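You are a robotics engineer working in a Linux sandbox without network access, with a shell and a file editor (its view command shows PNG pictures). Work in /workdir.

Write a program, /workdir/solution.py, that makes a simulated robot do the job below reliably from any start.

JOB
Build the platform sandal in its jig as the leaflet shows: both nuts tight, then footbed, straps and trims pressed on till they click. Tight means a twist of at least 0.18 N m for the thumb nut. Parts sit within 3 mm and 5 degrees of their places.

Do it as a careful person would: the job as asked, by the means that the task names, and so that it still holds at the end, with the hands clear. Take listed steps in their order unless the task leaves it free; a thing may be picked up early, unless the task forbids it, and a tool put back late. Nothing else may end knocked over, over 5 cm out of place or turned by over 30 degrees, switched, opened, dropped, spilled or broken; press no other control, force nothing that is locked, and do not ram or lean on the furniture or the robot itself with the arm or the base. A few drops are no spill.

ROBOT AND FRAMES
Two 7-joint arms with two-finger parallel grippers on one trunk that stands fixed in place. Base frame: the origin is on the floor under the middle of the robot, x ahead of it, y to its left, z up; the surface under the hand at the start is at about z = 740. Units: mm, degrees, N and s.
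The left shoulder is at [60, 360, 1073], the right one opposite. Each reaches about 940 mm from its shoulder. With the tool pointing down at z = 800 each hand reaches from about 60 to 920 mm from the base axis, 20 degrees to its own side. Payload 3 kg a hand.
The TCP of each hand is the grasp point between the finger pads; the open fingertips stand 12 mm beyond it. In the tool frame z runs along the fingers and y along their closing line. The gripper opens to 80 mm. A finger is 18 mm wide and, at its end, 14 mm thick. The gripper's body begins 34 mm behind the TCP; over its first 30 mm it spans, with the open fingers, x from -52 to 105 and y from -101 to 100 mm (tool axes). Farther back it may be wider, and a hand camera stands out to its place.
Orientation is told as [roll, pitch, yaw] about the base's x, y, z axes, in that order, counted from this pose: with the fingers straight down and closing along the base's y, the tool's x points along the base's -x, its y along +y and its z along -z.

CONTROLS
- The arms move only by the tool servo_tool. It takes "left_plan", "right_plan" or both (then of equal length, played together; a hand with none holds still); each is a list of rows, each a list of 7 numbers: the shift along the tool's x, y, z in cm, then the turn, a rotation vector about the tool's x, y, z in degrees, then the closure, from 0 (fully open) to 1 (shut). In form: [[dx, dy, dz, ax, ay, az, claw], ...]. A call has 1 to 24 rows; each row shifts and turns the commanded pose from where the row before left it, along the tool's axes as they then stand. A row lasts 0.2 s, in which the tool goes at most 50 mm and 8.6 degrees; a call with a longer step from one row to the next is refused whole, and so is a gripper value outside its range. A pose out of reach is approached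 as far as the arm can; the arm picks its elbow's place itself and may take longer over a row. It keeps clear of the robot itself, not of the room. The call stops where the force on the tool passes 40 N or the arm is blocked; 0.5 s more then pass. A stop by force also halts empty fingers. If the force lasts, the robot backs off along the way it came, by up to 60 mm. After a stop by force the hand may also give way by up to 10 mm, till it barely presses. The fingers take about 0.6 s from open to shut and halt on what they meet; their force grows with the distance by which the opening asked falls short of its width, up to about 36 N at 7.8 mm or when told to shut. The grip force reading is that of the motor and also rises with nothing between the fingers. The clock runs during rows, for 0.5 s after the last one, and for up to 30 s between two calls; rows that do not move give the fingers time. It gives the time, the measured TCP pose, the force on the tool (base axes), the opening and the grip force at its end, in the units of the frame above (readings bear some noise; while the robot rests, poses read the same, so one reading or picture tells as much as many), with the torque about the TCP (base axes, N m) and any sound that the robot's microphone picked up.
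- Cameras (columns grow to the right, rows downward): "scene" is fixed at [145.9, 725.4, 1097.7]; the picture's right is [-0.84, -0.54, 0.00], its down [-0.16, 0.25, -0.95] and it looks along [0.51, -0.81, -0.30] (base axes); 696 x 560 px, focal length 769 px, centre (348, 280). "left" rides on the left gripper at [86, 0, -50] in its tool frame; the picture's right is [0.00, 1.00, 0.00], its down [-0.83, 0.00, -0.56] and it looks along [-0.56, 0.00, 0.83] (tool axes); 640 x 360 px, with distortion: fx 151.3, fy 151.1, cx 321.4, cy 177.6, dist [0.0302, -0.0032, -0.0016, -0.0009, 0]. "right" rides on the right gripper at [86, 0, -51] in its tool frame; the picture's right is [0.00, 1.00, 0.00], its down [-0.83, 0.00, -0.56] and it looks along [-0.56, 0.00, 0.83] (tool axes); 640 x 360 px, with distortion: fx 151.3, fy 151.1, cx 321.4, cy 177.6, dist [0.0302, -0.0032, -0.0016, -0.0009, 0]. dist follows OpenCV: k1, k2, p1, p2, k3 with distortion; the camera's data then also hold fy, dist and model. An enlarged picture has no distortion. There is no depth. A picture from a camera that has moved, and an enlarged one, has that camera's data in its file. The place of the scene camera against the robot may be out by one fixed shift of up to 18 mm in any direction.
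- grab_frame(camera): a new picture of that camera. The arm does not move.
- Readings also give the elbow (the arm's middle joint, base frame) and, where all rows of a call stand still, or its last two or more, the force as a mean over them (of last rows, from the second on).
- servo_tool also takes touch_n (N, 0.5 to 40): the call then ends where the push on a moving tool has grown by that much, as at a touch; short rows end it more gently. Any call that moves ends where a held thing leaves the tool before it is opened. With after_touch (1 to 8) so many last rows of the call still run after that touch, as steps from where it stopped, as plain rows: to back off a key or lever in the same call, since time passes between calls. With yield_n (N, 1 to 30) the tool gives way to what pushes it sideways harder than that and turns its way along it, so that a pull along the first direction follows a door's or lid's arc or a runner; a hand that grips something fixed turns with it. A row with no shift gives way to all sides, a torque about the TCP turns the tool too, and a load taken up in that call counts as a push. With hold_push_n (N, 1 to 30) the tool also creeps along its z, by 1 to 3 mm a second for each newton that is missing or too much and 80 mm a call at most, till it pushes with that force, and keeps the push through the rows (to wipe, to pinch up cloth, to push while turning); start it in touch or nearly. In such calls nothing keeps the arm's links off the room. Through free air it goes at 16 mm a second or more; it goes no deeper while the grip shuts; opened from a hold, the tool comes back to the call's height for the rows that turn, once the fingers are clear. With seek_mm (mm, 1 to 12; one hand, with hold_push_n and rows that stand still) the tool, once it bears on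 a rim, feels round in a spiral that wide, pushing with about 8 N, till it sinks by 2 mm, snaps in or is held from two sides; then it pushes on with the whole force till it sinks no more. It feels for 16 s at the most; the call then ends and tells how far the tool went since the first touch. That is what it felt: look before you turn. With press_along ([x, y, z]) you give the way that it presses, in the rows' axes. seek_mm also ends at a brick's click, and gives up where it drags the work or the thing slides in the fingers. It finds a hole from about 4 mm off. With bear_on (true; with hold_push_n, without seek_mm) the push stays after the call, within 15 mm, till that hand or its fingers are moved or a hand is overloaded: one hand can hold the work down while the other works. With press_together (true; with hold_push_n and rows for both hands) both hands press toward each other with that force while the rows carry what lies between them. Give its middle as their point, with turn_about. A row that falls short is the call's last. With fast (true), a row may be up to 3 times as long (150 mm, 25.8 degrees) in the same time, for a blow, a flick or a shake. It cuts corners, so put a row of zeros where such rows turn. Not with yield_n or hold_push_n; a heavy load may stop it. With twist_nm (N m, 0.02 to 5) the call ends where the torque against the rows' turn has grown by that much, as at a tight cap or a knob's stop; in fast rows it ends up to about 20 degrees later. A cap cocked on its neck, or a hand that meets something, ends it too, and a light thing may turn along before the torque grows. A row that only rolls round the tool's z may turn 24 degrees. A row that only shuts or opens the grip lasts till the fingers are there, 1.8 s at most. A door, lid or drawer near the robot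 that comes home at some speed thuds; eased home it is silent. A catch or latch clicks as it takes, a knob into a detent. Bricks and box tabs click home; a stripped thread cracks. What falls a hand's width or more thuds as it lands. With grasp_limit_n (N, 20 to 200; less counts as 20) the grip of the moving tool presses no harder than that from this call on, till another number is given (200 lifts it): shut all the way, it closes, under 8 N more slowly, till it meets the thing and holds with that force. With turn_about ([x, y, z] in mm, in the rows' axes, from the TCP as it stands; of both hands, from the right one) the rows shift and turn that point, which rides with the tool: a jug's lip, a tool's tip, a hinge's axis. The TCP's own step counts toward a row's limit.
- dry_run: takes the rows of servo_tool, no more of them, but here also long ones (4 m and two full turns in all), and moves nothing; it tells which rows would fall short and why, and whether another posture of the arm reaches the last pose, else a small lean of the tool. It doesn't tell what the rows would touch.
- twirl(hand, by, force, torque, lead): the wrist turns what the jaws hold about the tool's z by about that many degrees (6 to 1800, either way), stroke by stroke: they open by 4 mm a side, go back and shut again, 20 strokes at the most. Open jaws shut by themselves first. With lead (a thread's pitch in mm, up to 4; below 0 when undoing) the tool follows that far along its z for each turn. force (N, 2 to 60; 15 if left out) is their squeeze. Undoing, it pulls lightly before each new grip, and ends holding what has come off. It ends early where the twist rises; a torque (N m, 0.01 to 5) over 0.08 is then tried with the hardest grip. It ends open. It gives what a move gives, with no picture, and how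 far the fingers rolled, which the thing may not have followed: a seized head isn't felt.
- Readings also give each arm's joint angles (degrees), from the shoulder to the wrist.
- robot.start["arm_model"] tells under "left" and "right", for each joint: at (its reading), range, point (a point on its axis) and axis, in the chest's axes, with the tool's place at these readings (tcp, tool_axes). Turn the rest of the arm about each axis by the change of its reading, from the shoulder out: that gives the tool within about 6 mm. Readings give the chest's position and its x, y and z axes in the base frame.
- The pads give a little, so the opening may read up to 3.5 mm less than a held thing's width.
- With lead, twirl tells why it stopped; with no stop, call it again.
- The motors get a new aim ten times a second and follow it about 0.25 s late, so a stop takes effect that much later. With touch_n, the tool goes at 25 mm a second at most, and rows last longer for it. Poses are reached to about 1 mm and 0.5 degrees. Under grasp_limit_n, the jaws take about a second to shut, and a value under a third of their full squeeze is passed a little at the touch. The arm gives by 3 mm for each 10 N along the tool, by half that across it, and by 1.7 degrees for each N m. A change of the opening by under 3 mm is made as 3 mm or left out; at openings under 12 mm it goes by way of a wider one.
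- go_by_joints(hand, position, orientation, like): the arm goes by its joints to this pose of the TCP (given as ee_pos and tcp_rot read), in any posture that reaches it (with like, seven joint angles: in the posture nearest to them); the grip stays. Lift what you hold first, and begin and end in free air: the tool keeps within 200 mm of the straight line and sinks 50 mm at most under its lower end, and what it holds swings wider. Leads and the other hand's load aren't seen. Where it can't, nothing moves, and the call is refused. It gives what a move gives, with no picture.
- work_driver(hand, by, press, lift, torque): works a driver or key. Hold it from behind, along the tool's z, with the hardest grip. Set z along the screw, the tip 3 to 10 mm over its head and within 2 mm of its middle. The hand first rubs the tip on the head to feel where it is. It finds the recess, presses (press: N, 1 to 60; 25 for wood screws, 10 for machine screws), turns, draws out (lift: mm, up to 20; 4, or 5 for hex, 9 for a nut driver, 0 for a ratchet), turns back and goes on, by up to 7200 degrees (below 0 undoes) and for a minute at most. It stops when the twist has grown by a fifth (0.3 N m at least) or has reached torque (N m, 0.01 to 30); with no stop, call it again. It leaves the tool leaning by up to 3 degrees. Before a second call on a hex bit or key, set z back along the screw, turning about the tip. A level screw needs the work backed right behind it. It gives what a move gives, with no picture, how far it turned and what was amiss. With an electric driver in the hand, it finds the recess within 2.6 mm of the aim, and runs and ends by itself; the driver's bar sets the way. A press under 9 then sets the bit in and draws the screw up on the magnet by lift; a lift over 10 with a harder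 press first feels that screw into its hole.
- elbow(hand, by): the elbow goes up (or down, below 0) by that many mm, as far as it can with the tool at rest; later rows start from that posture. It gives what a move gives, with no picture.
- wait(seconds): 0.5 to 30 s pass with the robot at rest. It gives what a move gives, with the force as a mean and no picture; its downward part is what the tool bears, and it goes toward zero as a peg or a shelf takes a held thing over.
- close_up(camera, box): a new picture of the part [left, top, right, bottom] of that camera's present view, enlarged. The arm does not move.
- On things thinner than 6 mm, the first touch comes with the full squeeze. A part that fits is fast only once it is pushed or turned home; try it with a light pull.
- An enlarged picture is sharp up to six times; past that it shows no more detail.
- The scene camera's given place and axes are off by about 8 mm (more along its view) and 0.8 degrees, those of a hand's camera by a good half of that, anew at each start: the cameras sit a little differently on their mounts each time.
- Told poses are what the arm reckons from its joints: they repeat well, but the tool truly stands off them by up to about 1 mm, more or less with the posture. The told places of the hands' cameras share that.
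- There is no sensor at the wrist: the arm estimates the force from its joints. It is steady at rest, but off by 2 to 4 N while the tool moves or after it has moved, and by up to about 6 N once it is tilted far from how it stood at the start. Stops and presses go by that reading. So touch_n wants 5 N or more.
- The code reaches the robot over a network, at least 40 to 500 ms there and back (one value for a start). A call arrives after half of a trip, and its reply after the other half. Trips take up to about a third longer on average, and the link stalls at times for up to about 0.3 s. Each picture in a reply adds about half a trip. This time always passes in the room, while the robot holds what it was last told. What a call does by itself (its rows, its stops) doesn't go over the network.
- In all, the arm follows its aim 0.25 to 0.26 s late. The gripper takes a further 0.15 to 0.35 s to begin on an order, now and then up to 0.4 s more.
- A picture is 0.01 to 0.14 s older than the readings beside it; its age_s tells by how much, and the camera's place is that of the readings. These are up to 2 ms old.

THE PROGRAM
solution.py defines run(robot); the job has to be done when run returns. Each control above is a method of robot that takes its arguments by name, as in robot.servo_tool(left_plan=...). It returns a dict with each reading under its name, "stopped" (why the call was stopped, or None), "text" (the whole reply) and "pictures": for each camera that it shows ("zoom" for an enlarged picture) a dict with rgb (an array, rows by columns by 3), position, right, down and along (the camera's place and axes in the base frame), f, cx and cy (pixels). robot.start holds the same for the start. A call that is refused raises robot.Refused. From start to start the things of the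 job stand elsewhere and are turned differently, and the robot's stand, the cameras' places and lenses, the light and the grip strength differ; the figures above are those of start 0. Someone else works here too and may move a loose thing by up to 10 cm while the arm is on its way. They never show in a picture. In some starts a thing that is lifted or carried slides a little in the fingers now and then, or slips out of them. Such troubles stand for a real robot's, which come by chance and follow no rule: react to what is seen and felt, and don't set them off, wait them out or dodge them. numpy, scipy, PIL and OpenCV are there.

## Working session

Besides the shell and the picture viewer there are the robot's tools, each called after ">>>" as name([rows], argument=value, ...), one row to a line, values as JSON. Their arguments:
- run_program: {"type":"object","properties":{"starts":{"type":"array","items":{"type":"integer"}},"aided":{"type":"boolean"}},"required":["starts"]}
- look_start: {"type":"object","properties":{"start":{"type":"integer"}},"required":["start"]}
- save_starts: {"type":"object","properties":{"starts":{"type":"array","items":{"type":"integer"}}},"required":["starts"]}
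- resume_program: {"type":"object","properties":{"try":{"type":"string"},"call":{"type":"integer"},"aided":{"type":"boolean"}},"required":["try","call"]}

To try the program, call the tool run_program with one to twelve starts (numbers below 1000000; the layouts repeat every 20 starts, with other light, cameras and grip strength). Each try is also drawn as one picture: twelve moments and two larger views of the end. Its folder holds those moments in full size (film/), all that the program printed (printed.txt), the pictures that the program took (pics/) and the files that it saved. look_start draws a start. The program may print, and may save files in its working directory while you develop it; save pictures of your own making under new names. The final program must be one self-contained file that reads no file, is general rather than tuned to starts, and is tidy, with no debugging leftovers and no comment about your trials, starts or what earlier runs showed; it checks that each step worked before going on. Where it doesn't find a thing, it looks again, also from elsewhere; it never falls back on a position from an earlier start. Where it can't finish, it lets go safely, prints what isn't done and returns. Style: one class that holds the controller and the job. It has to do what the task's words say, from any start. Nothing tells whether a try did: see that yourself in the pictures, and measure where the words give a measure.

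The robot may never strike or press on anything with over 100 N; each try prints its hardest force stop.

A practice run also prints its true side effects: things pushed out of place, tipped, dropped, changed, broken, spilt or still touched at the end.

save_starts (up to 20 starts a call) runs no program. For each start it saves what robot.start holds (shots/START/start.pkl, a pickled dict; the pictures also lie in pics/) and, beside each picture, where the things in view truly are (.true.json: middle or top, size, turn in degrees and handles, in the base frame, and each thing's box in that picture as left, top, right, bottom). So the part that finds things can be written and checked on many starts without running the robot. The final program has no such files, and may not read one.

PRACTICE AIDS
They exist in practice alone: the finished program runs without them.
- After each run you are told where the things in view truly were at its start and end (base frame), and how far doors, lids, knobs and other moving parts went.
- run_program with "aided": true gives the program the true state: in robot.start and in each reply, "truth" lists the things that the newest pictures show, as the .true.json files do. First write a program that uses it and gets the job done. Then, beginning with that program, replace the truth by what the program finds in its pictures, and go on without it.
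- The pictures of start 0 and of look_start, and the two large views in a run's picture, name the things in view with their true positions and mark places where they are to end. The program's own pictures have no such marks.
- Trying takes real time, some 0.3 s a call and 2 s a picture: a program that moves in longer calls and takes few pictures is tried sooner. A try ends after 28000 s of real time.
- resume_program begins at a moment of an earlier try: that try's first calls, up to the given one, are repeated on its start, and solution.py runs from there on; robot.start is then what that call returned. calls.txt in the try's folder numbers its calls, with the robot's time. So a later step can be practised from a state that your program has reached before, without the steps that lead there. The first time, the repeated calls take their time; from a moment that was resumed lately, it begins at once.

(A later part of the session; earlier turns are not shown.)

>>> run_program(starts=[60,61,64,65,66,69,70,71,72,73,74,75], aided=true)

```text
start 60: the program ran to its end; ended at 1371 s after 599 calls; force stops 0; side effects: none; picture: runs/029_start60/film.png
truly, at the start (base frame, mm): platform layer middle [655.0, 210.0, 756.0], turned 0.0 degrees; platform layer middle [655.0, -260.0, 756.0], turned 0.0 degrees; platform layer middle [655.0, -370.0, 756.0], turned 0.0 degrees; platform layer middle [655.0, 100.0, 756.0], turned 0.0 degrees; platform layer middle [655.0, 320.0, 756.0], turned 0.0 degrees; thumb nut middle [690.0, 10.0, 755.0], turned 90.0 degrees; thumb nut middle [690.0, -170.0, 755.0], turned 90.0 degrees; sandal footbed middle [655.0, -480.0, 758.0], turned 0.0 degrees; toe strap middle [796.0, -21.0, 763.0], turned -24.0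 degrees; instep strap middle [773.0, -100.0, 763.0], turned -179.0 degrees; daisy trim middle [690.0, -52.0, 758.0], turned 90.0 degrees; strap button middle [646.0, -154.0, 757.0], turned 84.0 degrees; sandal outsole middle [580.0, -80.0, 789.0], turned -90.0 degrees; sandal project board middle [655.0, -80.0, 748.0], turned -90.0 degrees; napkin middle [641.0, 511.0, 756.0], its own corners [[777.0, 509.0, 741.0], [677.0, 469.0, 742.0], [551.0, 572.0, 741.0], [657.0, 633.0, 741.0]], 31% lying open
truly, at the end (base frame, mm): platform layer middle [581.0, -79.0, 764.0], turned -90.0 degrees; platform layer middle [581.0, -79.0, 776.0], turned -90.0 degrees; platform layer middle [581.0, -79.0, 788.0], turned -90.0 degrees; platform layer middle [580.0, -79.0, 800.0], turned -90.0 degrees; platform layer middle [580.0, -79.0, 812.0], turned -90.0 degrees; thumb nut middle [580.0, -101.0, 823.0], turned -171.0 degrees; thumb nut middle [581.0, 3.0, 823.0], turned 180.0 degrees; sandal footbed middle [580.0, -79.0, 827.0], turned -90.0 degrees; toe strap middle [580.0, -139.0, 854.0], turned -90.0 degrees; instep strap middle [580.0, -49.0, 867.0], turned 89.0 degrees; daisy trim middle [580.0, -139.0, 886.0], turned 0.0 degrees; strap button middle [580.0, -49.0, 911.0], turned 144.0 degrees; napkin middle [641.0, 511.0, 756.0], its own corners [[777.0, 509.0, 741.0], [677.0, 469.0, 742.0], [551.0, 572.0, 741.0], [657.0, 633.0, 741.0]], 31% lying open; blue t-shirt middle [679.0, -695.0, 776.0], its own corners (two of the hem, then the upper outer ends) [[675.0, -616.0, 745.0], [683.0, -688.0, 745.0], [581.0, -744.0, 745.0], [756.0, -640.0, 745.0]], the middle of its top edge [656.0, -779.0, 749.0], 20% lying open; laundry tub middle [670.0, -692.0, 785.0], turned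 0.0 degrees
Step 1: the blue layer has slid too far in the fingers.
Step 3: the blue layer is not where it was.
Step 11: the daisy has slipped out of the fingers.
The sandal is built.
calls 599 clock 1370.5 real 2073 cpu 140

start 61: the program ran to its end; ended at 1099 s after 550 calls; force stops 1, the hardest at 40 N; side effects: none; picture: runs/029_start61/film.png
truly, at the start (base frame, mm): platform layer middle [655.0, 210.0, 756.0], turned 0.0 degrees; platform layer middle [655.0, -260.0, 756.0], turned 0.0 degrees; platform layer middle [655.0, -370.0, 756.0], turned 0.0 degrees; platform layer middle [655.0, 100.0, 756.0], turned 0.0 degrees; platform layer middle [682.0, 325.0, 756.0], turned 179.0 degrees; thumb nut middle [690.0, 10.0, 755.0], turned 90.0 degrees; thumb nut middle [690.0, -170.0, 755.0], turned 90.0 degrees; sandal footbed middle [655.0, -480.0, 758.0], turned 0.0 degrees; toe strap middle [776.0, -42.0, 763.0], turned -50.0 degrees; instep strap middle [763.0, -111.0, 763.0], turned -108.0 degrees; daisy trim middle [690.0, -52.0, 758.0], turned 90.0 degrees; strap button middle [668.0, -104.0, 757.0], turned 0.0 degrees; sandal outsole middle [580.0, -80.0, 789.0], turned -90.0 degrees; sandal project board middle [655.0, -80.0, 748.0], turned -90.0 degrees; sandal leaflet middle [933.0, -142.0, 873.0], turned -91.0 degrees
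truly, at the end (base frame, mm): platform layer middle [581.0, -80.0, 788.0], turned -91.0 degrees; platform layer middle [580.0, -80.0, 776.0], turned -91.0 degrees; platform layer middle [580.0, -80.0, 764.0], turned -90.0 degrees; platform layer middle [581.0, -80.0, 800.0], turned -91.0 degrees; platform layer middle [581.0, -80.0, 812.0], turned -91.0 degrees; thumb nut middle [580.0, -102.0, 823.0], turned -164.0 degrees; thumb nut middle [581.0, 2.0, 823.0], turned -17.0 degrees; sandal footbed middle [580.0, -80.0, 827.0], turned -90.0 degrees; toe strap middle [580.0, -140.0, 854.0], turned -90.0 degrees; instep strap middle [580.0, -50.0, 867.0], turned 89.0 degrees; daisy trim middle [580.0, -140.0, 886.0], turned 0.0 degrees; strap button middle [580.0, -50.0, 911.0], turned -146.0 degrees; napkin middle [640.0, 511.0, 756.0], its own corners [[776.0, 510.0, 741.0], [677.0, 470.0, 742.0], [550.0, 572.0, 741.0], [656.0, 633.0, 741.0]], 31% lying open; blue t-shirt middle [680.0, -695.0, 776.0], its own corners (two of the hem, then the upper outer ends) [[675.0, -616.0, 745.0], [683.0, -688.0, 745.0], [581.0, -744.0, 745.0], [756.0, -640.0, 745.0]], the middle of its top edge [657.0, -779.0, 749.0], 20% lying open; laundry tub middle [670.0, -692.0, 785.0], turned 0.0 degrees
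Step 1: the blue layer has slid too far in the fingers.
Step 2: the right arm did not get through (stopped in row 5 (right hand): the held thing left the tool; the commanded pose is now the measured one).
The sandal is built.
calls 550 clock 1098.7 real 1807 cpu 127

start 64: the program ran to its end; ended at 1348 s after 663 calls; force stops 0; side effects: none; picture: runs/029_start64/film.png
truly, at the start (base frame, mm): platform layer middle [655.0, 160.0, 756.0], turned 0.0 degrees; platform layer middle [655.0, -310.0, 756.0], turned 0.0 degrees; platform layer middle [655.0, -420.0, 756.0], turned 0.0 degrees; platform layer middle [655.0, 50.0, 756.0], turned 0.0 degrees; platform layer middle [655.0, 270.0, 756.0], turned 0.0 degrees; thumb nut middle [690.0, -40.0, 755.0], turned 90.0 degrees; thumb nut middle [661.0, -224.0, 755.0], turned 88.0 degrees; sandal footbed middle [655.0, -530.0, 758.0], turned 0.0 degrees; toe strap middle [763.0, -72.0, 778.0], turned 0.0 degrees; instep strap middle [770.0, -151.0, 763.0], turned -96.0 degrees; daisy trim middle [657.0, -108.0, 758.0], turned 165.0 degrees; strap button middle [690.0, -158.0, 757.0], turned 90.0 degrees; sandal outsole middle [580.0, -130.0, 789.0], turned -90.0 degrees; sandal project board middle [655.0, -130.0, 748.0], turned -90.0 degrees; napkin middle [640.0, 461.0, 756.0], its own corners [[776.0, 460.0, 741.0], [677.0, 420.0, 742.0], [550.0, 522.0, 741.0], [656.0, 583.0, 741.0]], 31% lying open
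truly, at the end (base frame, mm): platform layer middle [582.0, -129.0, 788.0], turned -91.0 degrees; platform layer middle [582.0, -129.0, 776.0], turned -91.0 degrees; platform layer middle [581.0, -130.0, 764.0], turned -91.0 degrees; platform layer middle [582.0, -129.0, 800.0], turned -91.0 degrees; platform layer middle [581.0, -129.0, 812.0], turned -91.0 degrees; thumb nut middle [581.0, -152.0, 823.0], turned -121.0 degrees; thumb nut middle [582.0, -48.0, 823.0], turned -116.0 degrees; sandal footbed middle [581.0, -130.0, 827.0], turned -90.0 degrees; toe strap middle [581.0, -190.0, 854.0], turned -90.0 degrees; instep strap middle [581.0, -100.0, 867.0], turned 90.0 degrees; daisy trim middle [581.0, -190.0, 886.0], turned 180.0 degrees; strap button middle [581.0, -100.0, 911.0], turned 0.0 degrees; napkin middle [640.0, 461.0, 756.0], its own corners [[776.0, 460.0, 741.0], [677.0, 420.0, 742.0], [550.0, 522.0, 741.0], [656.0, 583.0, 741.0]], 31% lying open; blue t-shirt middle [680.0, -745.0, 776.0], its own corners (two of the hem, then the upper outer ends) [[675.0, -666.0, 745.0], [683.0, -738.0, 745.0], [581.0, -794.0, 745.0], [756.0, -690.0, 745.0]], the middle of its top edge [657.0, -829.0, 749.0], 20% lying open; laundry tub middle [670.0, -742.0, 785.0], turned 0.0 degrees
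Step 5: the blue layer has slipped out of the fingers.
Step 8: the footbed is not where it was.
Step 10: the instep strap has slipped out of the fingers.
The sandal is built.
calls 663 clock 1347.7 real 1998 cpu 172

start 65: the program ran to its end; ended at 1133 s after 573 calls; force stops 0; side effects: none; picture: runs/029_start65/film.png
truly, at the start (base frame, mm): platform layer middle [705.0, 110.0, 756.0], turned 0.0 degrees; platform layer middle [705.0, -360.0, 756.0], turned 0.0 degrees; platform layer middle [705.0, -470.0, 756.0], turned 0.0 degrees; platform layer middle [705.0, 0.0, 756.0], turned 0.0 degrees; platform layer middle [749.0, 254.0, 756.0], turned 180.0 degrees; thumb nut middle [737.0, -79.0, 755.0], turned -142.0 degrees; thumb nut middle [727.0, -258.0, 755.0], turned 43.0 degrees; sandal footbed middle [705.0, -580.0, 758.0], turned 0.0 degrees; toe strap middle [830.0, -149.0, 763.0], turned 67.0 degrees; instep strap middle [803.0, -273.0, 763.0], turned -85.0 degrees; daisy trim middle [740.0, -152.0, 758.0], turned 90.0 degrees; strap button middle [740.0, -208.0, 757.0], turned 90.0 degrees; sandal outsole middle [630.0, -180.0, 789.0], turned -90.0 degrees; sandal project board middle [705.0, -180.0, 748.0], turned -90.0 degrees; napkin middle [690.0, 411.0, 756.0], its own corners [[826.0, 410.0, 741.0], [727.0, 370.0, 742.0], [600.0, 472.0, 741.0], [706.0, 533.0, 741.0]], 31% lying open
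truly, at the end (base frame, mm): platform layer middle [631.0, -179.0, 764.0], turned -90.0 degrees; platform layer middle [631.0, -180.0, 776.0], turned -90.0 degrees; platform layer middle [631.0, -179.0, 788.0], turned -90.0 degrees; platform layer middle [631.0, -179.0, 800.0], turned -90.0 degrees; platform layer middle [631.0, -179.0, 812.0], turned -90.0 degrees; thumb nut middle [631.0, -97.0, 823.0], turned 99.0 degrees; thumb nut middle [631.0, -201.0, 823.0], turned -137.0 degrees; sandal footbed middle [631.0, -179.0, 827.0], turned -90.0 degrees; toe strap middle [630.0, -239.0, 854.0], turned -91.0 degrees; instep strap middle [631.0, -149.0, 867.0], turned 89.0 degrees; daisy trim middle [630.0, -239.0, 886.0], turned 0.0 degrees; strap button middle [631.0, -149.0, 911.0], turned 13.0 degrees; napkin middle [690.0, 411.0, 756.0], its own corners [[826.0, 410.0, 741.0], [727.0, 370.0, 742.0], [600.0, 472.0, 741.0], [706.0, 533.0, 741.0]], 31% lying open; blue t-shirt middle [730.0, -795.0, 776.0], its own corners (two of the hem, then the upper outer ends) [[725.0, -716.0, 745.0], [733.0, -788.0, 745.0], [631.0, -844.0, 745.0], [806.0, -740.0, 745.0]], the middle of its top edge [707.0, -879.0, 749.0], 20% lying open; laundry tub middle [720.0, -792.0, 785.0], turned 0.0 degrees
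Step 1: the blue layer has slid too far in the fingers.
Step 3: the blue layer is not where it was.
Step 9: the toe strap has slipped out of the fingers.
The sandal is built.
calls 573 clock 1133.2 real 1785 cpu 121

start 66: the program ran to its end; ended at 1045 s after 440 calls; force stops 0; side effects: none; picture: runs/029_start66/film.png
truly, at the start (base frame, mm): platform layer middle [655.0, 160.0, 756.0], turned 0.0 degrees; platform layer middle [655.0, -310.0, 756.0], turned 0.0 degrees; platform layer middle [655.0, -420.0, 756.0], turned 0.0 degrees; platform layer middle [655.0, 50.0, 756.0], turned 0.0 degrees; platform layer middle [716.0, 308.0, 756.0], turned -173.0 degrees; thumb nut middle [661.0, -46.0, 755.0], turned -21.0 degrees; thumb nut middle [676.0, -215.0, 755.0], turned 150.0 degrees; sandal footbed middle [655.0, -530.0, 758.0], turned 0.0 degrees; toe strap middle [763.0, -72.0, 778.0], turned 0.0 degrees; instep strap middle [796.0, -212.0, 763.0], turned -5.0 degrees; daisy trim middle [690.0, -102.0, 758.0], turned 90.0 degrees; strap button middle [690.0, -158.0, 757.0], turned 90.0 degrees; sandal outsole middle [580.0, -130.0, 789.0], turned -90.0 degrees; napkin middle [640.0, 461.0, 756.0], its own corners [[776.0, 460.0, 741.0], [677.0, 420.0, 742.0], [550.0, 522.0, 741.0], [656.0, 583.0, 741.0]], 31% lying open; sandal project board middle [655.0, -130.0, 748.0], turned -90.0 degrees
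truly, at the end (base frame, mm): platform layer middle [581.0, -129.0, 788.0], turned -90.0 degrees; platform layer middle [580.0, -129.0, 776.0], turned -90.0 degrees; platform layer middle [580.0, -129.0, 764.0], turned -90.0 degrees; platform layer middle [580.0, -131.0, 800.0], turned -90.0 degrees; platform layer middle [580.0, -131.0, 812.0], turned -90.0 degrees; thumb nut middle [580.0, -48.0, 823.0], turned -80.0 degrees; thumb nut middle [580.0, -152.0, 823.0], turned -32.0 degrees; sandal footbed middle [580.0, -130.0, 827.0], turned -90.0 degrees; toe strap middle [580.0, -190.0, 854.0], turned 90.0 degrees; instep strap middle [580.0, -100.0, 867.0], turned 90.0 degrees; daisy trim middle [580.0, -190.0, 886.0], turned 0.0 degrees; strap button middle [580.0, -100.0, 911.0], turned -1.0 degrees; napkin middle [640.0, 461.0, 756.0], its own corners [[776.0, 460.0, 741.0], [677.0, 420.0, 742.0], [550.0, 522.0, 741.0], [656.0, 583.0, 741.0]], 31% lying open; blue t-shirt middle [680.0, -745.0, 776.0], its own corners (two of the hem, then the upper outer ends) [[675.0, -666.0, 745.0], [683.0, -738.0, 745.0], [581.0, -794.0, 745.0], [756.0, -690.0, 745.0]], the middle of its top edge [657.0, -829.0, 749.0], 20% lying open; laundry tub middle [670.0, -742.0, 785.0], turned 0.0 degrees
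The sandal is built.
calls 440 clock 1044.8 real 1702 cpu 70

start 69: the program ran to its end; ended at 1234 s after 590 calls; force stops 0; side effects: none; picture: runs/029_start69/film.png
truly, at the start (base frame, mm): platform layer middle [655.0, 160.0, 756.0], turned 0.0 degrees; platform layer middle [655.0, -310.0, 756.0], turned 0.0 degrees; platform layer middle [695.0, -423.0, 756.0], turned 178.0 degrees; platform layer middle [655.0, 50.0, 756.0], turned 0.0 degrees; platform layer middle [592.0, 307.0, 756.0], turned 167.0 degrees; thumb nut middle [653.0, -50.0, 755.0], turned 30.0 degrees; thumb nut middle [660.0, -228.0, 755.0], turned 59.0 degrees; sandal footbed middle [655.0, -530.0, 758.0], turned 0.0 degrees; toe strap middle [763.0, -72.0, 778.0], turned 0.0 degrees; instep strap middle [803.0, -168.0, 761.0], turned -22.0 degrees; daisy trim middle [673.0, -110.0, 758.0], turned -4.0 degrees; strap button middle [690.0, -158.0, 757.0], turned 90.0 degrees; sandal outsole middle [580.0, -130.0, 789.0], turned -90.0 degrees; napkin middle [640.0, 461.0, 756.0], its own corners [[776.0, 460.0, 741.0], [677.0, 420.0, 742.0], [550.0, 522.0, 741.0], [656.0, 583.0, 741.0]], 31% lying open; sandal project board middle [655.0, -130.0, 748.0], turned -90.0 degrees
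truly, at the end (base frame, mm): platform layer middle [580.0, -131.0, 764.0], turned -90.0 degrees; platform layer middle [580.0, -131.0, 776.0], turned -91.0 degrees; platform layer middle [580.0, -131.0, 788.0], turned -90.0 degrees; platform layer middle [580.0, -130.0, 800.0], turned -90.0 degrees; platform layer middle [581.0, -130.0, 812.0], turned -90.0 degrees; thumb nut middle [580.0, -152.0, 823.0], turned -50.0 degrees; thumb nut middle [580.0, -48.0, 823.0], turned 124.0 degrees; sandal footbed middle [580.0, -130.0, 827.0], turned -91.0 degrees; toe strap middle [579.0, -190.0, 854.0], turned 90.0 degrees; instep strap middle [580.0, -100.0, 867.0], turned 88.0 degrees; daisy trim middle [579.0, -190.0, 886.0], turned 44.0 degrees; strap button middle [580.0, -100.0, 911.0], turned 1.0 degrees; napkin middle [640.0, 461.0, 756.0], its own corners [[776.0, 460.0, 741.0], [677.0, 420.0, 742.0], [550.0, 522.0, 741.0], [656.0, 583.0, 741.0]], 31% lying open; blue t-shirt middle [680.0, -745.0, 776.0], its own corners (two of the hem, then the upper outer ends) [[675.0, -666.0, 745.0], [683.0, -738.0, 745.0], [581.0, -794.0, 745.0], [756.0, -690.0, 745.0]], the middle of its top edge [657.0, -829.0, 749.0], 20% lying open; laundry tub middle [670.0, -742.0, 785.0], turned 0.0 degrees
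Step 7: the nut is not where it was.
The sandal is built.
calls 590 clock 1234.2 real 1900 cpu 157

start 70: the program ran to its end; ended at 1150 s after 456 calls; force stops 0; side effects: none; picture: runs/029_start70/film.png
truly, at the start (base frame, mm): platform layer middle [655.0, 260.0, 756.0], turned 0.0 degrees; platform layer middle [655.0, -210.0, 756.0], turned 0.0 degrees; platform layer middle [655.0, -320.0, 756.0], turned 0.0 degrees; platform layer middle [655.0, 150.0, 756.0], turned 0.0 degrees; platform layer middle [655.0, 370.0, 756.0], turned 0.0 degrees; thumb nut middle [697.0, 66.0, 755.0], turned 99.0 degrees; thumb nut middle [676.0, -117.0, 755.0], turned 0.0 degrees; sandal footbed middle [655.0, -430.0, 758.0], turned 0.0 degrees; toe strap middle [763.0, 28.0, 778.0], turned 0.0 degrees; instep strap middle [782.0, -74.0, 763.0], turned -7.0 degrees; daisy trim middle [690.0, -2.0, 758.0], turned 90.0 degrees; strap button middle [690.0, -58.0, 757.0], turned 90.0 degrees; sandal outsole middle [580.0, -30.0, 789.0], turned -90.0 degrees; sandal project board middle [655.0, -30.0, 748.0], turned -90.0 degrees; sandal leaflet middle [925.0, -48.0, 873.0], turned -90.0 degrees
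truly, at the end (base frame, mm): platform layer middle [580.0, -29.0, 788.0], turned -90.0 degrees; platform layer middle [580.0, -29.0, 776.0], turned -90.0 degrees; platform layer middle [580.0, -30.0, 764.0], turned -90.0 degrees; platform layer middle [580.0, -29.0, 800.0], turned -90.0 degrees; platform layer middle [580.0, -29.0, 812.0], turned -90.0 degrees; thumb nut middle [580.0, 53.0, 823.0], turned -22.0 degrees; thumb nut middle [579.0, -51.0, 823.0], turned -172.0 degrees; sandal footbed middle [580.0, -29.0, 827.0], turned -91.0 degrees; toe strap middle [579.0, -89.0, 854.0], turned -91.0 degrees; instep strap middle [580.0, 1.0, 867.0], turned 89.0 degrees; daisy trim middle [579.0, -89.0, 886.0], turned 89.0 degrees; strap button middle [580.0, 1.0, 911.0], turned 1.0 degrees; napkin middle [641.0, 561.0, 756.0], its own corners [[777.0, 559.0, 741.0], [677.0, 519.0, 742.0], [551.0, 622.0, 741.0], [657.0, 683.0, 741.0]], 31% lying open; blue t-shirt middle [679.0, -645.0, 776.0], its own corners (two of the hem, then the upper outer ends) [[675.0, -566.0, 745.0], [683.0, -638.0, 745.0], [581.0, -694.0, 745.0], [756.0, -590.0, 745.0]], the middle of its top edge [656.0, -729.0, 749.0], 20% lying open; laundry tub middle [670.0, -642.0, 785.0], turned 0.0 degrees
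The sandal is built.
calls 456 clock 1149.6 real 1758 cpu 80

start 71: the program ran to its end; ended at 1076 s after 422 calls; force stops 0; side effects: none; picture: runs/029_start71/film.png
truly, at the start (base frame, mm): platform layer middle [705.0, 110.0, 756.0], turned 0.0 degrees; platform layer middle [705.0, -360.0, 756.0], turned 0.0 degrees; platform layer middle [705.0, -470.0, 756.0], turned 0.0 degrees; platform layer middle [705.0, 0.0, 756.0], turned 0.0 degrees; platform layer middle [702.0, 245.0, 756.0], turned -172.0 degrees; thumb nut middle [735.0, -75.0, 755.0], turned -163.0 degrees; thumb nut middle [705.0, -276.0, 755.0], turned 19.0 degrees; sandal footbed middle [705.0, -580.0, 758.0], turned 0.0 degrees; toe strap middle [813.0, -122.0, 778.0], turned 0.0 degrees; instep strap middle [827.0, -203.0, 763.0], turned 112.0 degrees; daisy trim middle [740.0, -152.0, 758.0], turned 90.0 degrees; strap button middle [740.0, -208.0, 757.0], turned 90.0 degrees; sandal outsole middle [630.0, -180.0, 789.0], turned -90.0 degrees; sandal project board middle [705.0, -180.0, 748.0], turned -90.0 degrees
truly, at the end (base frame, mm): platform layer middle [630.0, -180.0, 788.0], turned -90.0 degrees; platform layer middle [630.0, -181.0, 776.0], turned -90.0 degrees; platform layer middle [630.0, -181.0, 764.0], turned -91.0 degrees; platform layer middle [630.0, -181.0, 800.0], turned -90.0 degrees; platform layer middle [630.0, -181.0, 812.0], turned -90.0 degrees; thumb nut middle [630.0, -202.0, 823.0], turned 24.0 degrees; thumb nut middle [630.0, -98.0, 823.0], turned 128.0 degrees; sandal footbed middle [630.0, -180.0, 827.0], turned -90.0 degrees; toe strap middle [630.0, -240.0, 854.0], turned 90.0 degrees; instep strap middle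 [630.0, -150.0, 867.0], turned 90.0 degrees; daisy trim middle [630.0, -240.0, 886.0], turned 0.0 degrees; strap button middle [630.0, -150.0, 911.0], turned 0.0 degrees; napkin middle [690.0, 411.0, 756.0], its own corners [[826.0, 410.0, 741.0], [727.0, 370.0, 742.0], [600.0, 472.0, 741.0], [706.0, 533.0, 741.0]], 31% lying open; blue t-shirt middle [730.0, -795.0, 776.0], its own corners (two of the hem, then the upper outer ends) [[725.0, -716.0, 745.0], [733.0, -788.0, 745.0], [631.0, -844.0, 745.0], [806.0, -740.0, 745.0]], the middle of its top edge [707.0, -879.0, 749.0], 20% lying open; laundry tub middle [720.0, -792.0, 785.0], turned 0.0 degrees
The sandal is built.
calls 422 clock 1075.8 real 1723 cpu 70

start 72: the program ran to its end; ended at 1167 s after 511 calls; force stops 0; side effects: none; picture: runs/029_start72/film.png
truly, at the start (base frame, mm): platform layer middle [655.0, 210.0, 756.0], turned 0.0 degrees; platform layer middle [655.0, -260.0, 756.0], turned 0.0 degrees; platform layer middle [655.0, -370.0, 756.0], turned 0.0 degrees; platform layer middle [655.0, 100.0, 756.0], turned 0.0 degrees; platform layer middle [705.0, 333.0, 756.0], turned -3.0 degrees; thumb nut middle [652.0, 11.0, 755.0], turned 30.0 degrees; thumb nut middle [666.0, -162.0, 755.0], turned -94.0 degrees; sandal footbed middle [655.0, -480.0, 758.0], turned 0.0 degrees; toe strap middle [767.0, 25.0, 763.0], turned 110.0 degrees; instep strap middle [737.0, -125.0, 763.0], turned -110.0 degrees; daisy trim middle [690.0, -52.0, 758.0], turned 90.0 degrees; strap button middle [648.0, -105.0, 757.0], turned -76.0 degrees; sandal outsole middle [580.0, -80.0, 789.0], turned -90.0 degrees; sandal project board middle [655.0, -80.0, 748.0], turned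 -90.0 degrees; sandal leaflet middle [928.0, -69.0, 873.0], turned -89.0 degrees; napkin middle [641.0, 511.0, 756.0], its own corners [[777.0, 509.0, 741.0], [677.0, 469.0, 742.0], [551.0, 572.0, 741.0], [657.0, 633.0, 741.0]], 31% lying open
truly, at the end (base frame, mm): platform layer middle [580.0, -82.0, 788.0], turned -90.0 degrees; platform layer middle [580.0, -81.0, 776.0], turned -91.0 degrees; platform layer middle [579.0, -81.0, 764.0], turned -91.0 degrees; platform layer middle [581.0, -82.0, 800.0], turned -90.0 degrees; platform layer middle [580.0, -82.0, 812.0], turned -90.0 degrees; thumb nut middle [580.0, 1.0, 823.0], turned 121.0 degrees; thumb nut middle [580.0, -103.0, 823.0], turned -28.0 degrees; sandal footbed middle [580.0, -81.0, 827.0], turned -89.0 degrees; toe strap middle [581.0, -141.0, 854.0], turned -89.0 degrees; instep strap middle [579.0, -51.0, 867.0], turned 91.0 degrees; daisy trim middle [581.0, -141.0, 886.0], turned 1.0 degrees; strap button middle [579.0, -51.0, 911.0], turned 88.0 degrees; napkin middle [641.0, 511.0, 756.0], its own corners [[777.0, 509.0, 741.0], [677.0, 469.0, 742.0], [551.0, 572.0, 741.0], [657.0, 633.0, 741.0]], 31% lying open; blue t-shirt middle [679.0, -695.0, 776.0], its own corners (two of the hem, then the upper outer ends) [[675.0, -616.0, 745.0], [683.0, -688.0, 745.0], [581.0, -744.0, 745.0], [756.0, -640.0, 745.0]], the middle of its top edge [656.0, -779.0, 749.0], 20% lying open; laundry tub middle [670.0, -692.0, 785.0], turned 0.0 degrees
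The sandal is built.
calls 511 clock 1166.8 real 1885 cpu 142

start 73: the program ran to its end; ended at 1018 s after 475 calls; force stops 0; side effects: none; picture: runs/029_start73/film.png
truly, at the start (base frame, mm): platform layer middle [655.0, 260.0, 756.0], turned 0.0 degrees; platform layer middle [655.0, -210.0, 756.0], turned 0.0 degrees; platform layer middle [655.0, -320.0, 756.0], turned 0.0 degrees; platform layer middle [655.0, 150.0, 756.0], turned 0.0 degrees; platform layer middle [675.0, 387.0, 756.0], turned -171.0 degrees; thumb nut middle [661.0, 69.0, 755.0], turned -66.0 degrees; thumb nut middle [676.0, -139.0, 755.0], turned 109.0 degrees; sandal footbed middle [615.0, -423.0, 758.0], turned 179.0 degrees; toe strap middle [791.0, 23.0, 763.0], turned 6.0 degrees; instep strap middle [755.0, -116.0, 763.0], turned 23.0 degrees; daisy trim middle [690.0, -2.0, 758.0], turned 90.0 degrees; strap button middle [660.0, -68.0, 757.0], turned -179.0 degrees; sandal outsole middle [580.0, -30.0, 789.0], turned -90.0 degrees; sandal project board middle [655.0, -30.0, 748.0], turned -90.0 degrees
truly, at the end (base frame, mm): platform layer middle [579.0, -30.0, 788.0], turned -90.0 degrees; platform layer middle [580.0, -31.0, 800.0], turned -90.0 degrees; platform layer middle [579.0, -31.0, 764.0], turned -90.0 degrees; platform layer middle [579.0, -30.0, 776.0], turned -90.0 degrees; platform layer middle [580.0, -30.0, 812.0], turned -90.0 degrees; thumb nut middle [580.0, 52.0, 823.0], turned -138.0 degrees; thumb nut middle [580.0, -52.0, 823.0], turned -28.0 degrees; sandal footbed middle [580.0, -30.0, 827.0], turned -90.0 degrees; toe strap middle [580.0, -90.0, 854.0], turned -90.0 degrees; instep strap middle [580.0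, 0.0, 867.0], turned 90.0 degrees; daisy trim middle [580.0, -90.0, 886.0], turned 90.0 degrees; strap button middle [580.0, 0.0, 911.0], turned -163.0 degrees; napkin middle [640.0, 561.0, 756.0], its own corners [[776.0, 560.0, 741.0], [677.0, 520.0, 742.0], [550.0, 622.0, 741.0], [656.0, 683.0, 741.0]], 31% lying open; blue t-shirt middle [680.0, -645.0, 776.0], its own corners (two of the hem, then the upper outer ends) [[675.0, -566.0, 745.0], [683.0, -638.0, 745.0], [581.0, -694.0, 745.0], [756.0, -590.0, 745.0]], the middle of its top edge [657.0, -729.0, 749.0], 20% lying open; laundry tub middle [670.0, -642.0, 785.0], turned 0.0 degrees
The sandal is built.
calls 475 clock 1017.8 real 1803 cpu 110

start 74: the program ran to its end; ended at 970 s after 426 calls; force stops 0; side effects: none; picture: runs/029_start74/film.png
truly, at the start (base frame, mm): platform layer middle [655.0, 210.0, 756.0], turned 0.0 degrees; platform layer middle [655.0, -260.0, 756.0], turned 0.0 degrees; platform layer middle [655.0, -370.0, 756.0], turned 0.0 degrees; platform layer middle [655.0, 100.0, 756.0], turned 0.0 degrees; platform layer middle [655.0, 320.0, 756.0], turned 0.0 degrees; thumb nut middle [667.0, 19.0, 755.0], turned -124.0 degrees; thumb nut middle [690.0, -170.0, 755.0], turned 90.0 degrees; sandal footbed middle [636.0, -484.0, 758.0], turned -175.0 degrees; toe strap middle [763.0, -22.0, 778.0], turned 0.0 degrees; instep strap middle [769.0, -117.0, 763.0], turned -40.0 degrees; daisy trim middle [663.0, -59.0, 758.0], turned -24.0 degrees; strap button middle [666.0, -128.0, 757.0], turned 7.0 degrees; sandal outsole middle [580.0, -80.0, 789.0], turned -90.0 degrees; sandal project board middle [655.0, -80.0, 748.0], turned -90.0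 degrees; sandal leaflet middle [925.0, -80.0, 873.0], turned -90.0 degrees; napkin middle [640.0, 511.0, 756.0], its own corners [[776.0, 510.0, 741.0], [677.0, 470.0, 742.0], [550.0, 572.0, 741.0], [656.0, 633.0, 741.0]], 31% lying open
truly, at the end (base frame, mm): platform layer middle [581.0, -78.0, 788.0], turned -90.0 degrees; platform layer middle [581.0, -78.0, 776.0], turned -90.0 degrees; platform layer middle [581.0, -79.0, 764.0], turned -90.0 degrees; platform layer middle [581.0, -78.0, 800.0], turned -90.0 degrees; platform layer middle [581.0, -78.0, 812.0], turned -90.0 degrees; thumb nut middle [580.0, -101.0, 823.0], turned 12.0 degrees; thumb nut middle [581.0, 3.0, 823.0], turned -20.0 degrees; sandal footbed middle [581.0, -79.0, 827.0], turned -90.0 degrees; toe strap middle [581.0, -139.0, 854.0], turned 90.0 degrees; instep strap middle [581.0, -49.0, 867.0], turned 90.0 degrees; daisy trim middle [581.0, -139.0, 886.0], turned 45.0 degrees; strap button middle [581.0, -49.0, 911.0], turned -55.0 degrees; napkin middle [640.0, 511.0, 756.0], its own corners [[776.0, 510.0, 741.0], [677.0, 470.0, 742.0], [550.0, 572.0, 741.0], [656.0, 633.0, 741.0]], 31% lying open; blue t-shirt middle [680.0, -695.0, 776.0], its own corners (two of the hem, then the upper outer ends) [[675.0, -616.0, 745.0], [683.0, -688.0, 745.0], [581.0, -744.0, 745.0], [756.0, -640.0, 745.0]], the middle of its top edge [657.0, -779.0, 749.0], 20% lying open; laundry tub middle [670.0, -692.0, 785.0], turned 0.0 degrees
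The sandal is built.
calls 426 clock 969.8 real 1783 cpu 103

start 75: the program ran to its end; ended at 964 s after 443 calls; force stops 0; side effects: none; picture: runs/029_start75/film.png
truly, at the start (base frame, mm): platform layer middle [705.0, 210.0, 756.0], turned 0.0 degrees; platform layer middle [705.0, -260.0, 756.0], turned 0.0 degrees; platform layer middle [705.0, -370.0, 756.0], turned 0.0 degrees; platform layer middle [705.0, 100.0, 756.0], turned 0.0 degrees; platform layer middle [705.0, 320.0, 756.0], turned 0.0 degrees; thumb nut middle [713.0, -6.0, 755.0], turned 137.0 degrees; thumb nut middle [746.0, -152.0, 755.0], turned 41.0 degrees; sandal footbed middle [705.0, -480.0, 758.0], turned 0.0 degrees; toe strap middle [828.0, 15.0, 763.0], turned -90.0 degrees; instep strap middle [817.0, -109.0, 763.0], turned 79.0 degrees; daisy trim middle [743.0, -70.0, 758.0], turned -109.0 degrees; strap button middle [868.0, -317.0, 747.0], turned -60.0 degrees; sandal outsole middle [630.0, -80.0, 789.0], turned -90.0 degrees; sandal project board middle [705.0, -80.0, 748.0], turned -90.0 degrees
truly, at the end (base frame, mm): platform layer middle [630.0, -80.0, 788.0], turned -91.0 degrees; platform layer middle [630.0, -79.0, 776.0], turned -91.0 degrees; platform layer middle [630.0, -80.0, 764.0], turned -91.0 degrees; platform layer middle [630.0, -80.0, 800.0], turned -91.0 degrees; platform layer middle [630.0, -79.0, 812.0], turned -91.0 degrees; thumb nut middle [631.0, 3.0, 823.0], turned -153.0 degrees; thumb nut middle [630.0, -101.0, 823.0], turned -162.0 degrees; sandal footbed middle [630.0, -79.0, 827.0], turned -91.0 degrees; toe strap middle [629.0, -139.0, 854.0], turned -91.0 degrees; instep strap middle [630.0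, -49.0, 867.0], turned 89.0 degrees; daisy trim middle [629.0, -139.0, 886.0], turned 134.0 degrees; strap button middle [630.0, -49.0, 911.0], turned 58.0 degrees; napkin middle [691.0, 511.0, 756.0], its own corners [[827.0, 509.0, 741.0], [727.0, 469.0, 742.0], [601.0, 572.0, 741.0], [707.0, 633.0, 741.0]], 31% lying open; blue t-shirt middle [729.0, -695.0, 776.0], its own corners (two of the hem, then the upper outer ends) [[725.0, -616.0, 745.0], [733.0, -688.0, 745.0], [631.0, -744.0, 745.0], [806.0, -640.0, 745.0]], the middle of its top edge [706.0, -779.0, 749.0], 20% lying open; laundry tub middle [720.0, -692.0, 785.0], turned 0.0 degrees
The sandal is built.
calls 443 clock 964.0 real 1618 cpu 76
```

```bash
cd /workdir; ls; cat dev/final.sh; wc -l src/*; ls runs | tail -15
```

```text
__pycache__
dev
last.py
lay.py
mont.py
pics
runs
shots
solution.py
src
start0
#!/bin/bash
# the tidy program: the sources without the dev notes
cd /workdir
{ cat src/a_shapes.py; printf '\n\n'; cat src/[b-z]_*.py; printf '\n\ndef run(robot):\n    SandalBuilder(robot).build()\n'; } | grep -v 'self\.note(' | python -c "
import sys,re
s=sys.stdin.read()
s=re.sub(r'\n{4,}','\n\n\n',s)
s=re.sub(r'\n*(    # ---- )',r'\n\n\1',s)
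sys.stdout.write(s)" > ${1:-solution.py}
python -m py_compile ${1:-solution.py} && wc -l ${1:-solution.py}
awk 'length>120' ${1:-solution.py}
  378 src/a_shapes.py
  160 src/b_robot.py
  175 src/c_vision.py
   71 src/d_find.py
  207 src/e_scan.py
  226 src/f_plan.py
  369 src/g_job.py
 1586 total
028_start68
028_start76
028_start78
029_start60
029_start61
029_start64
029_start65
029_start66
029_start69
029_start70
029_start71
029_start72
029_start73
029_start74
029_start75
```

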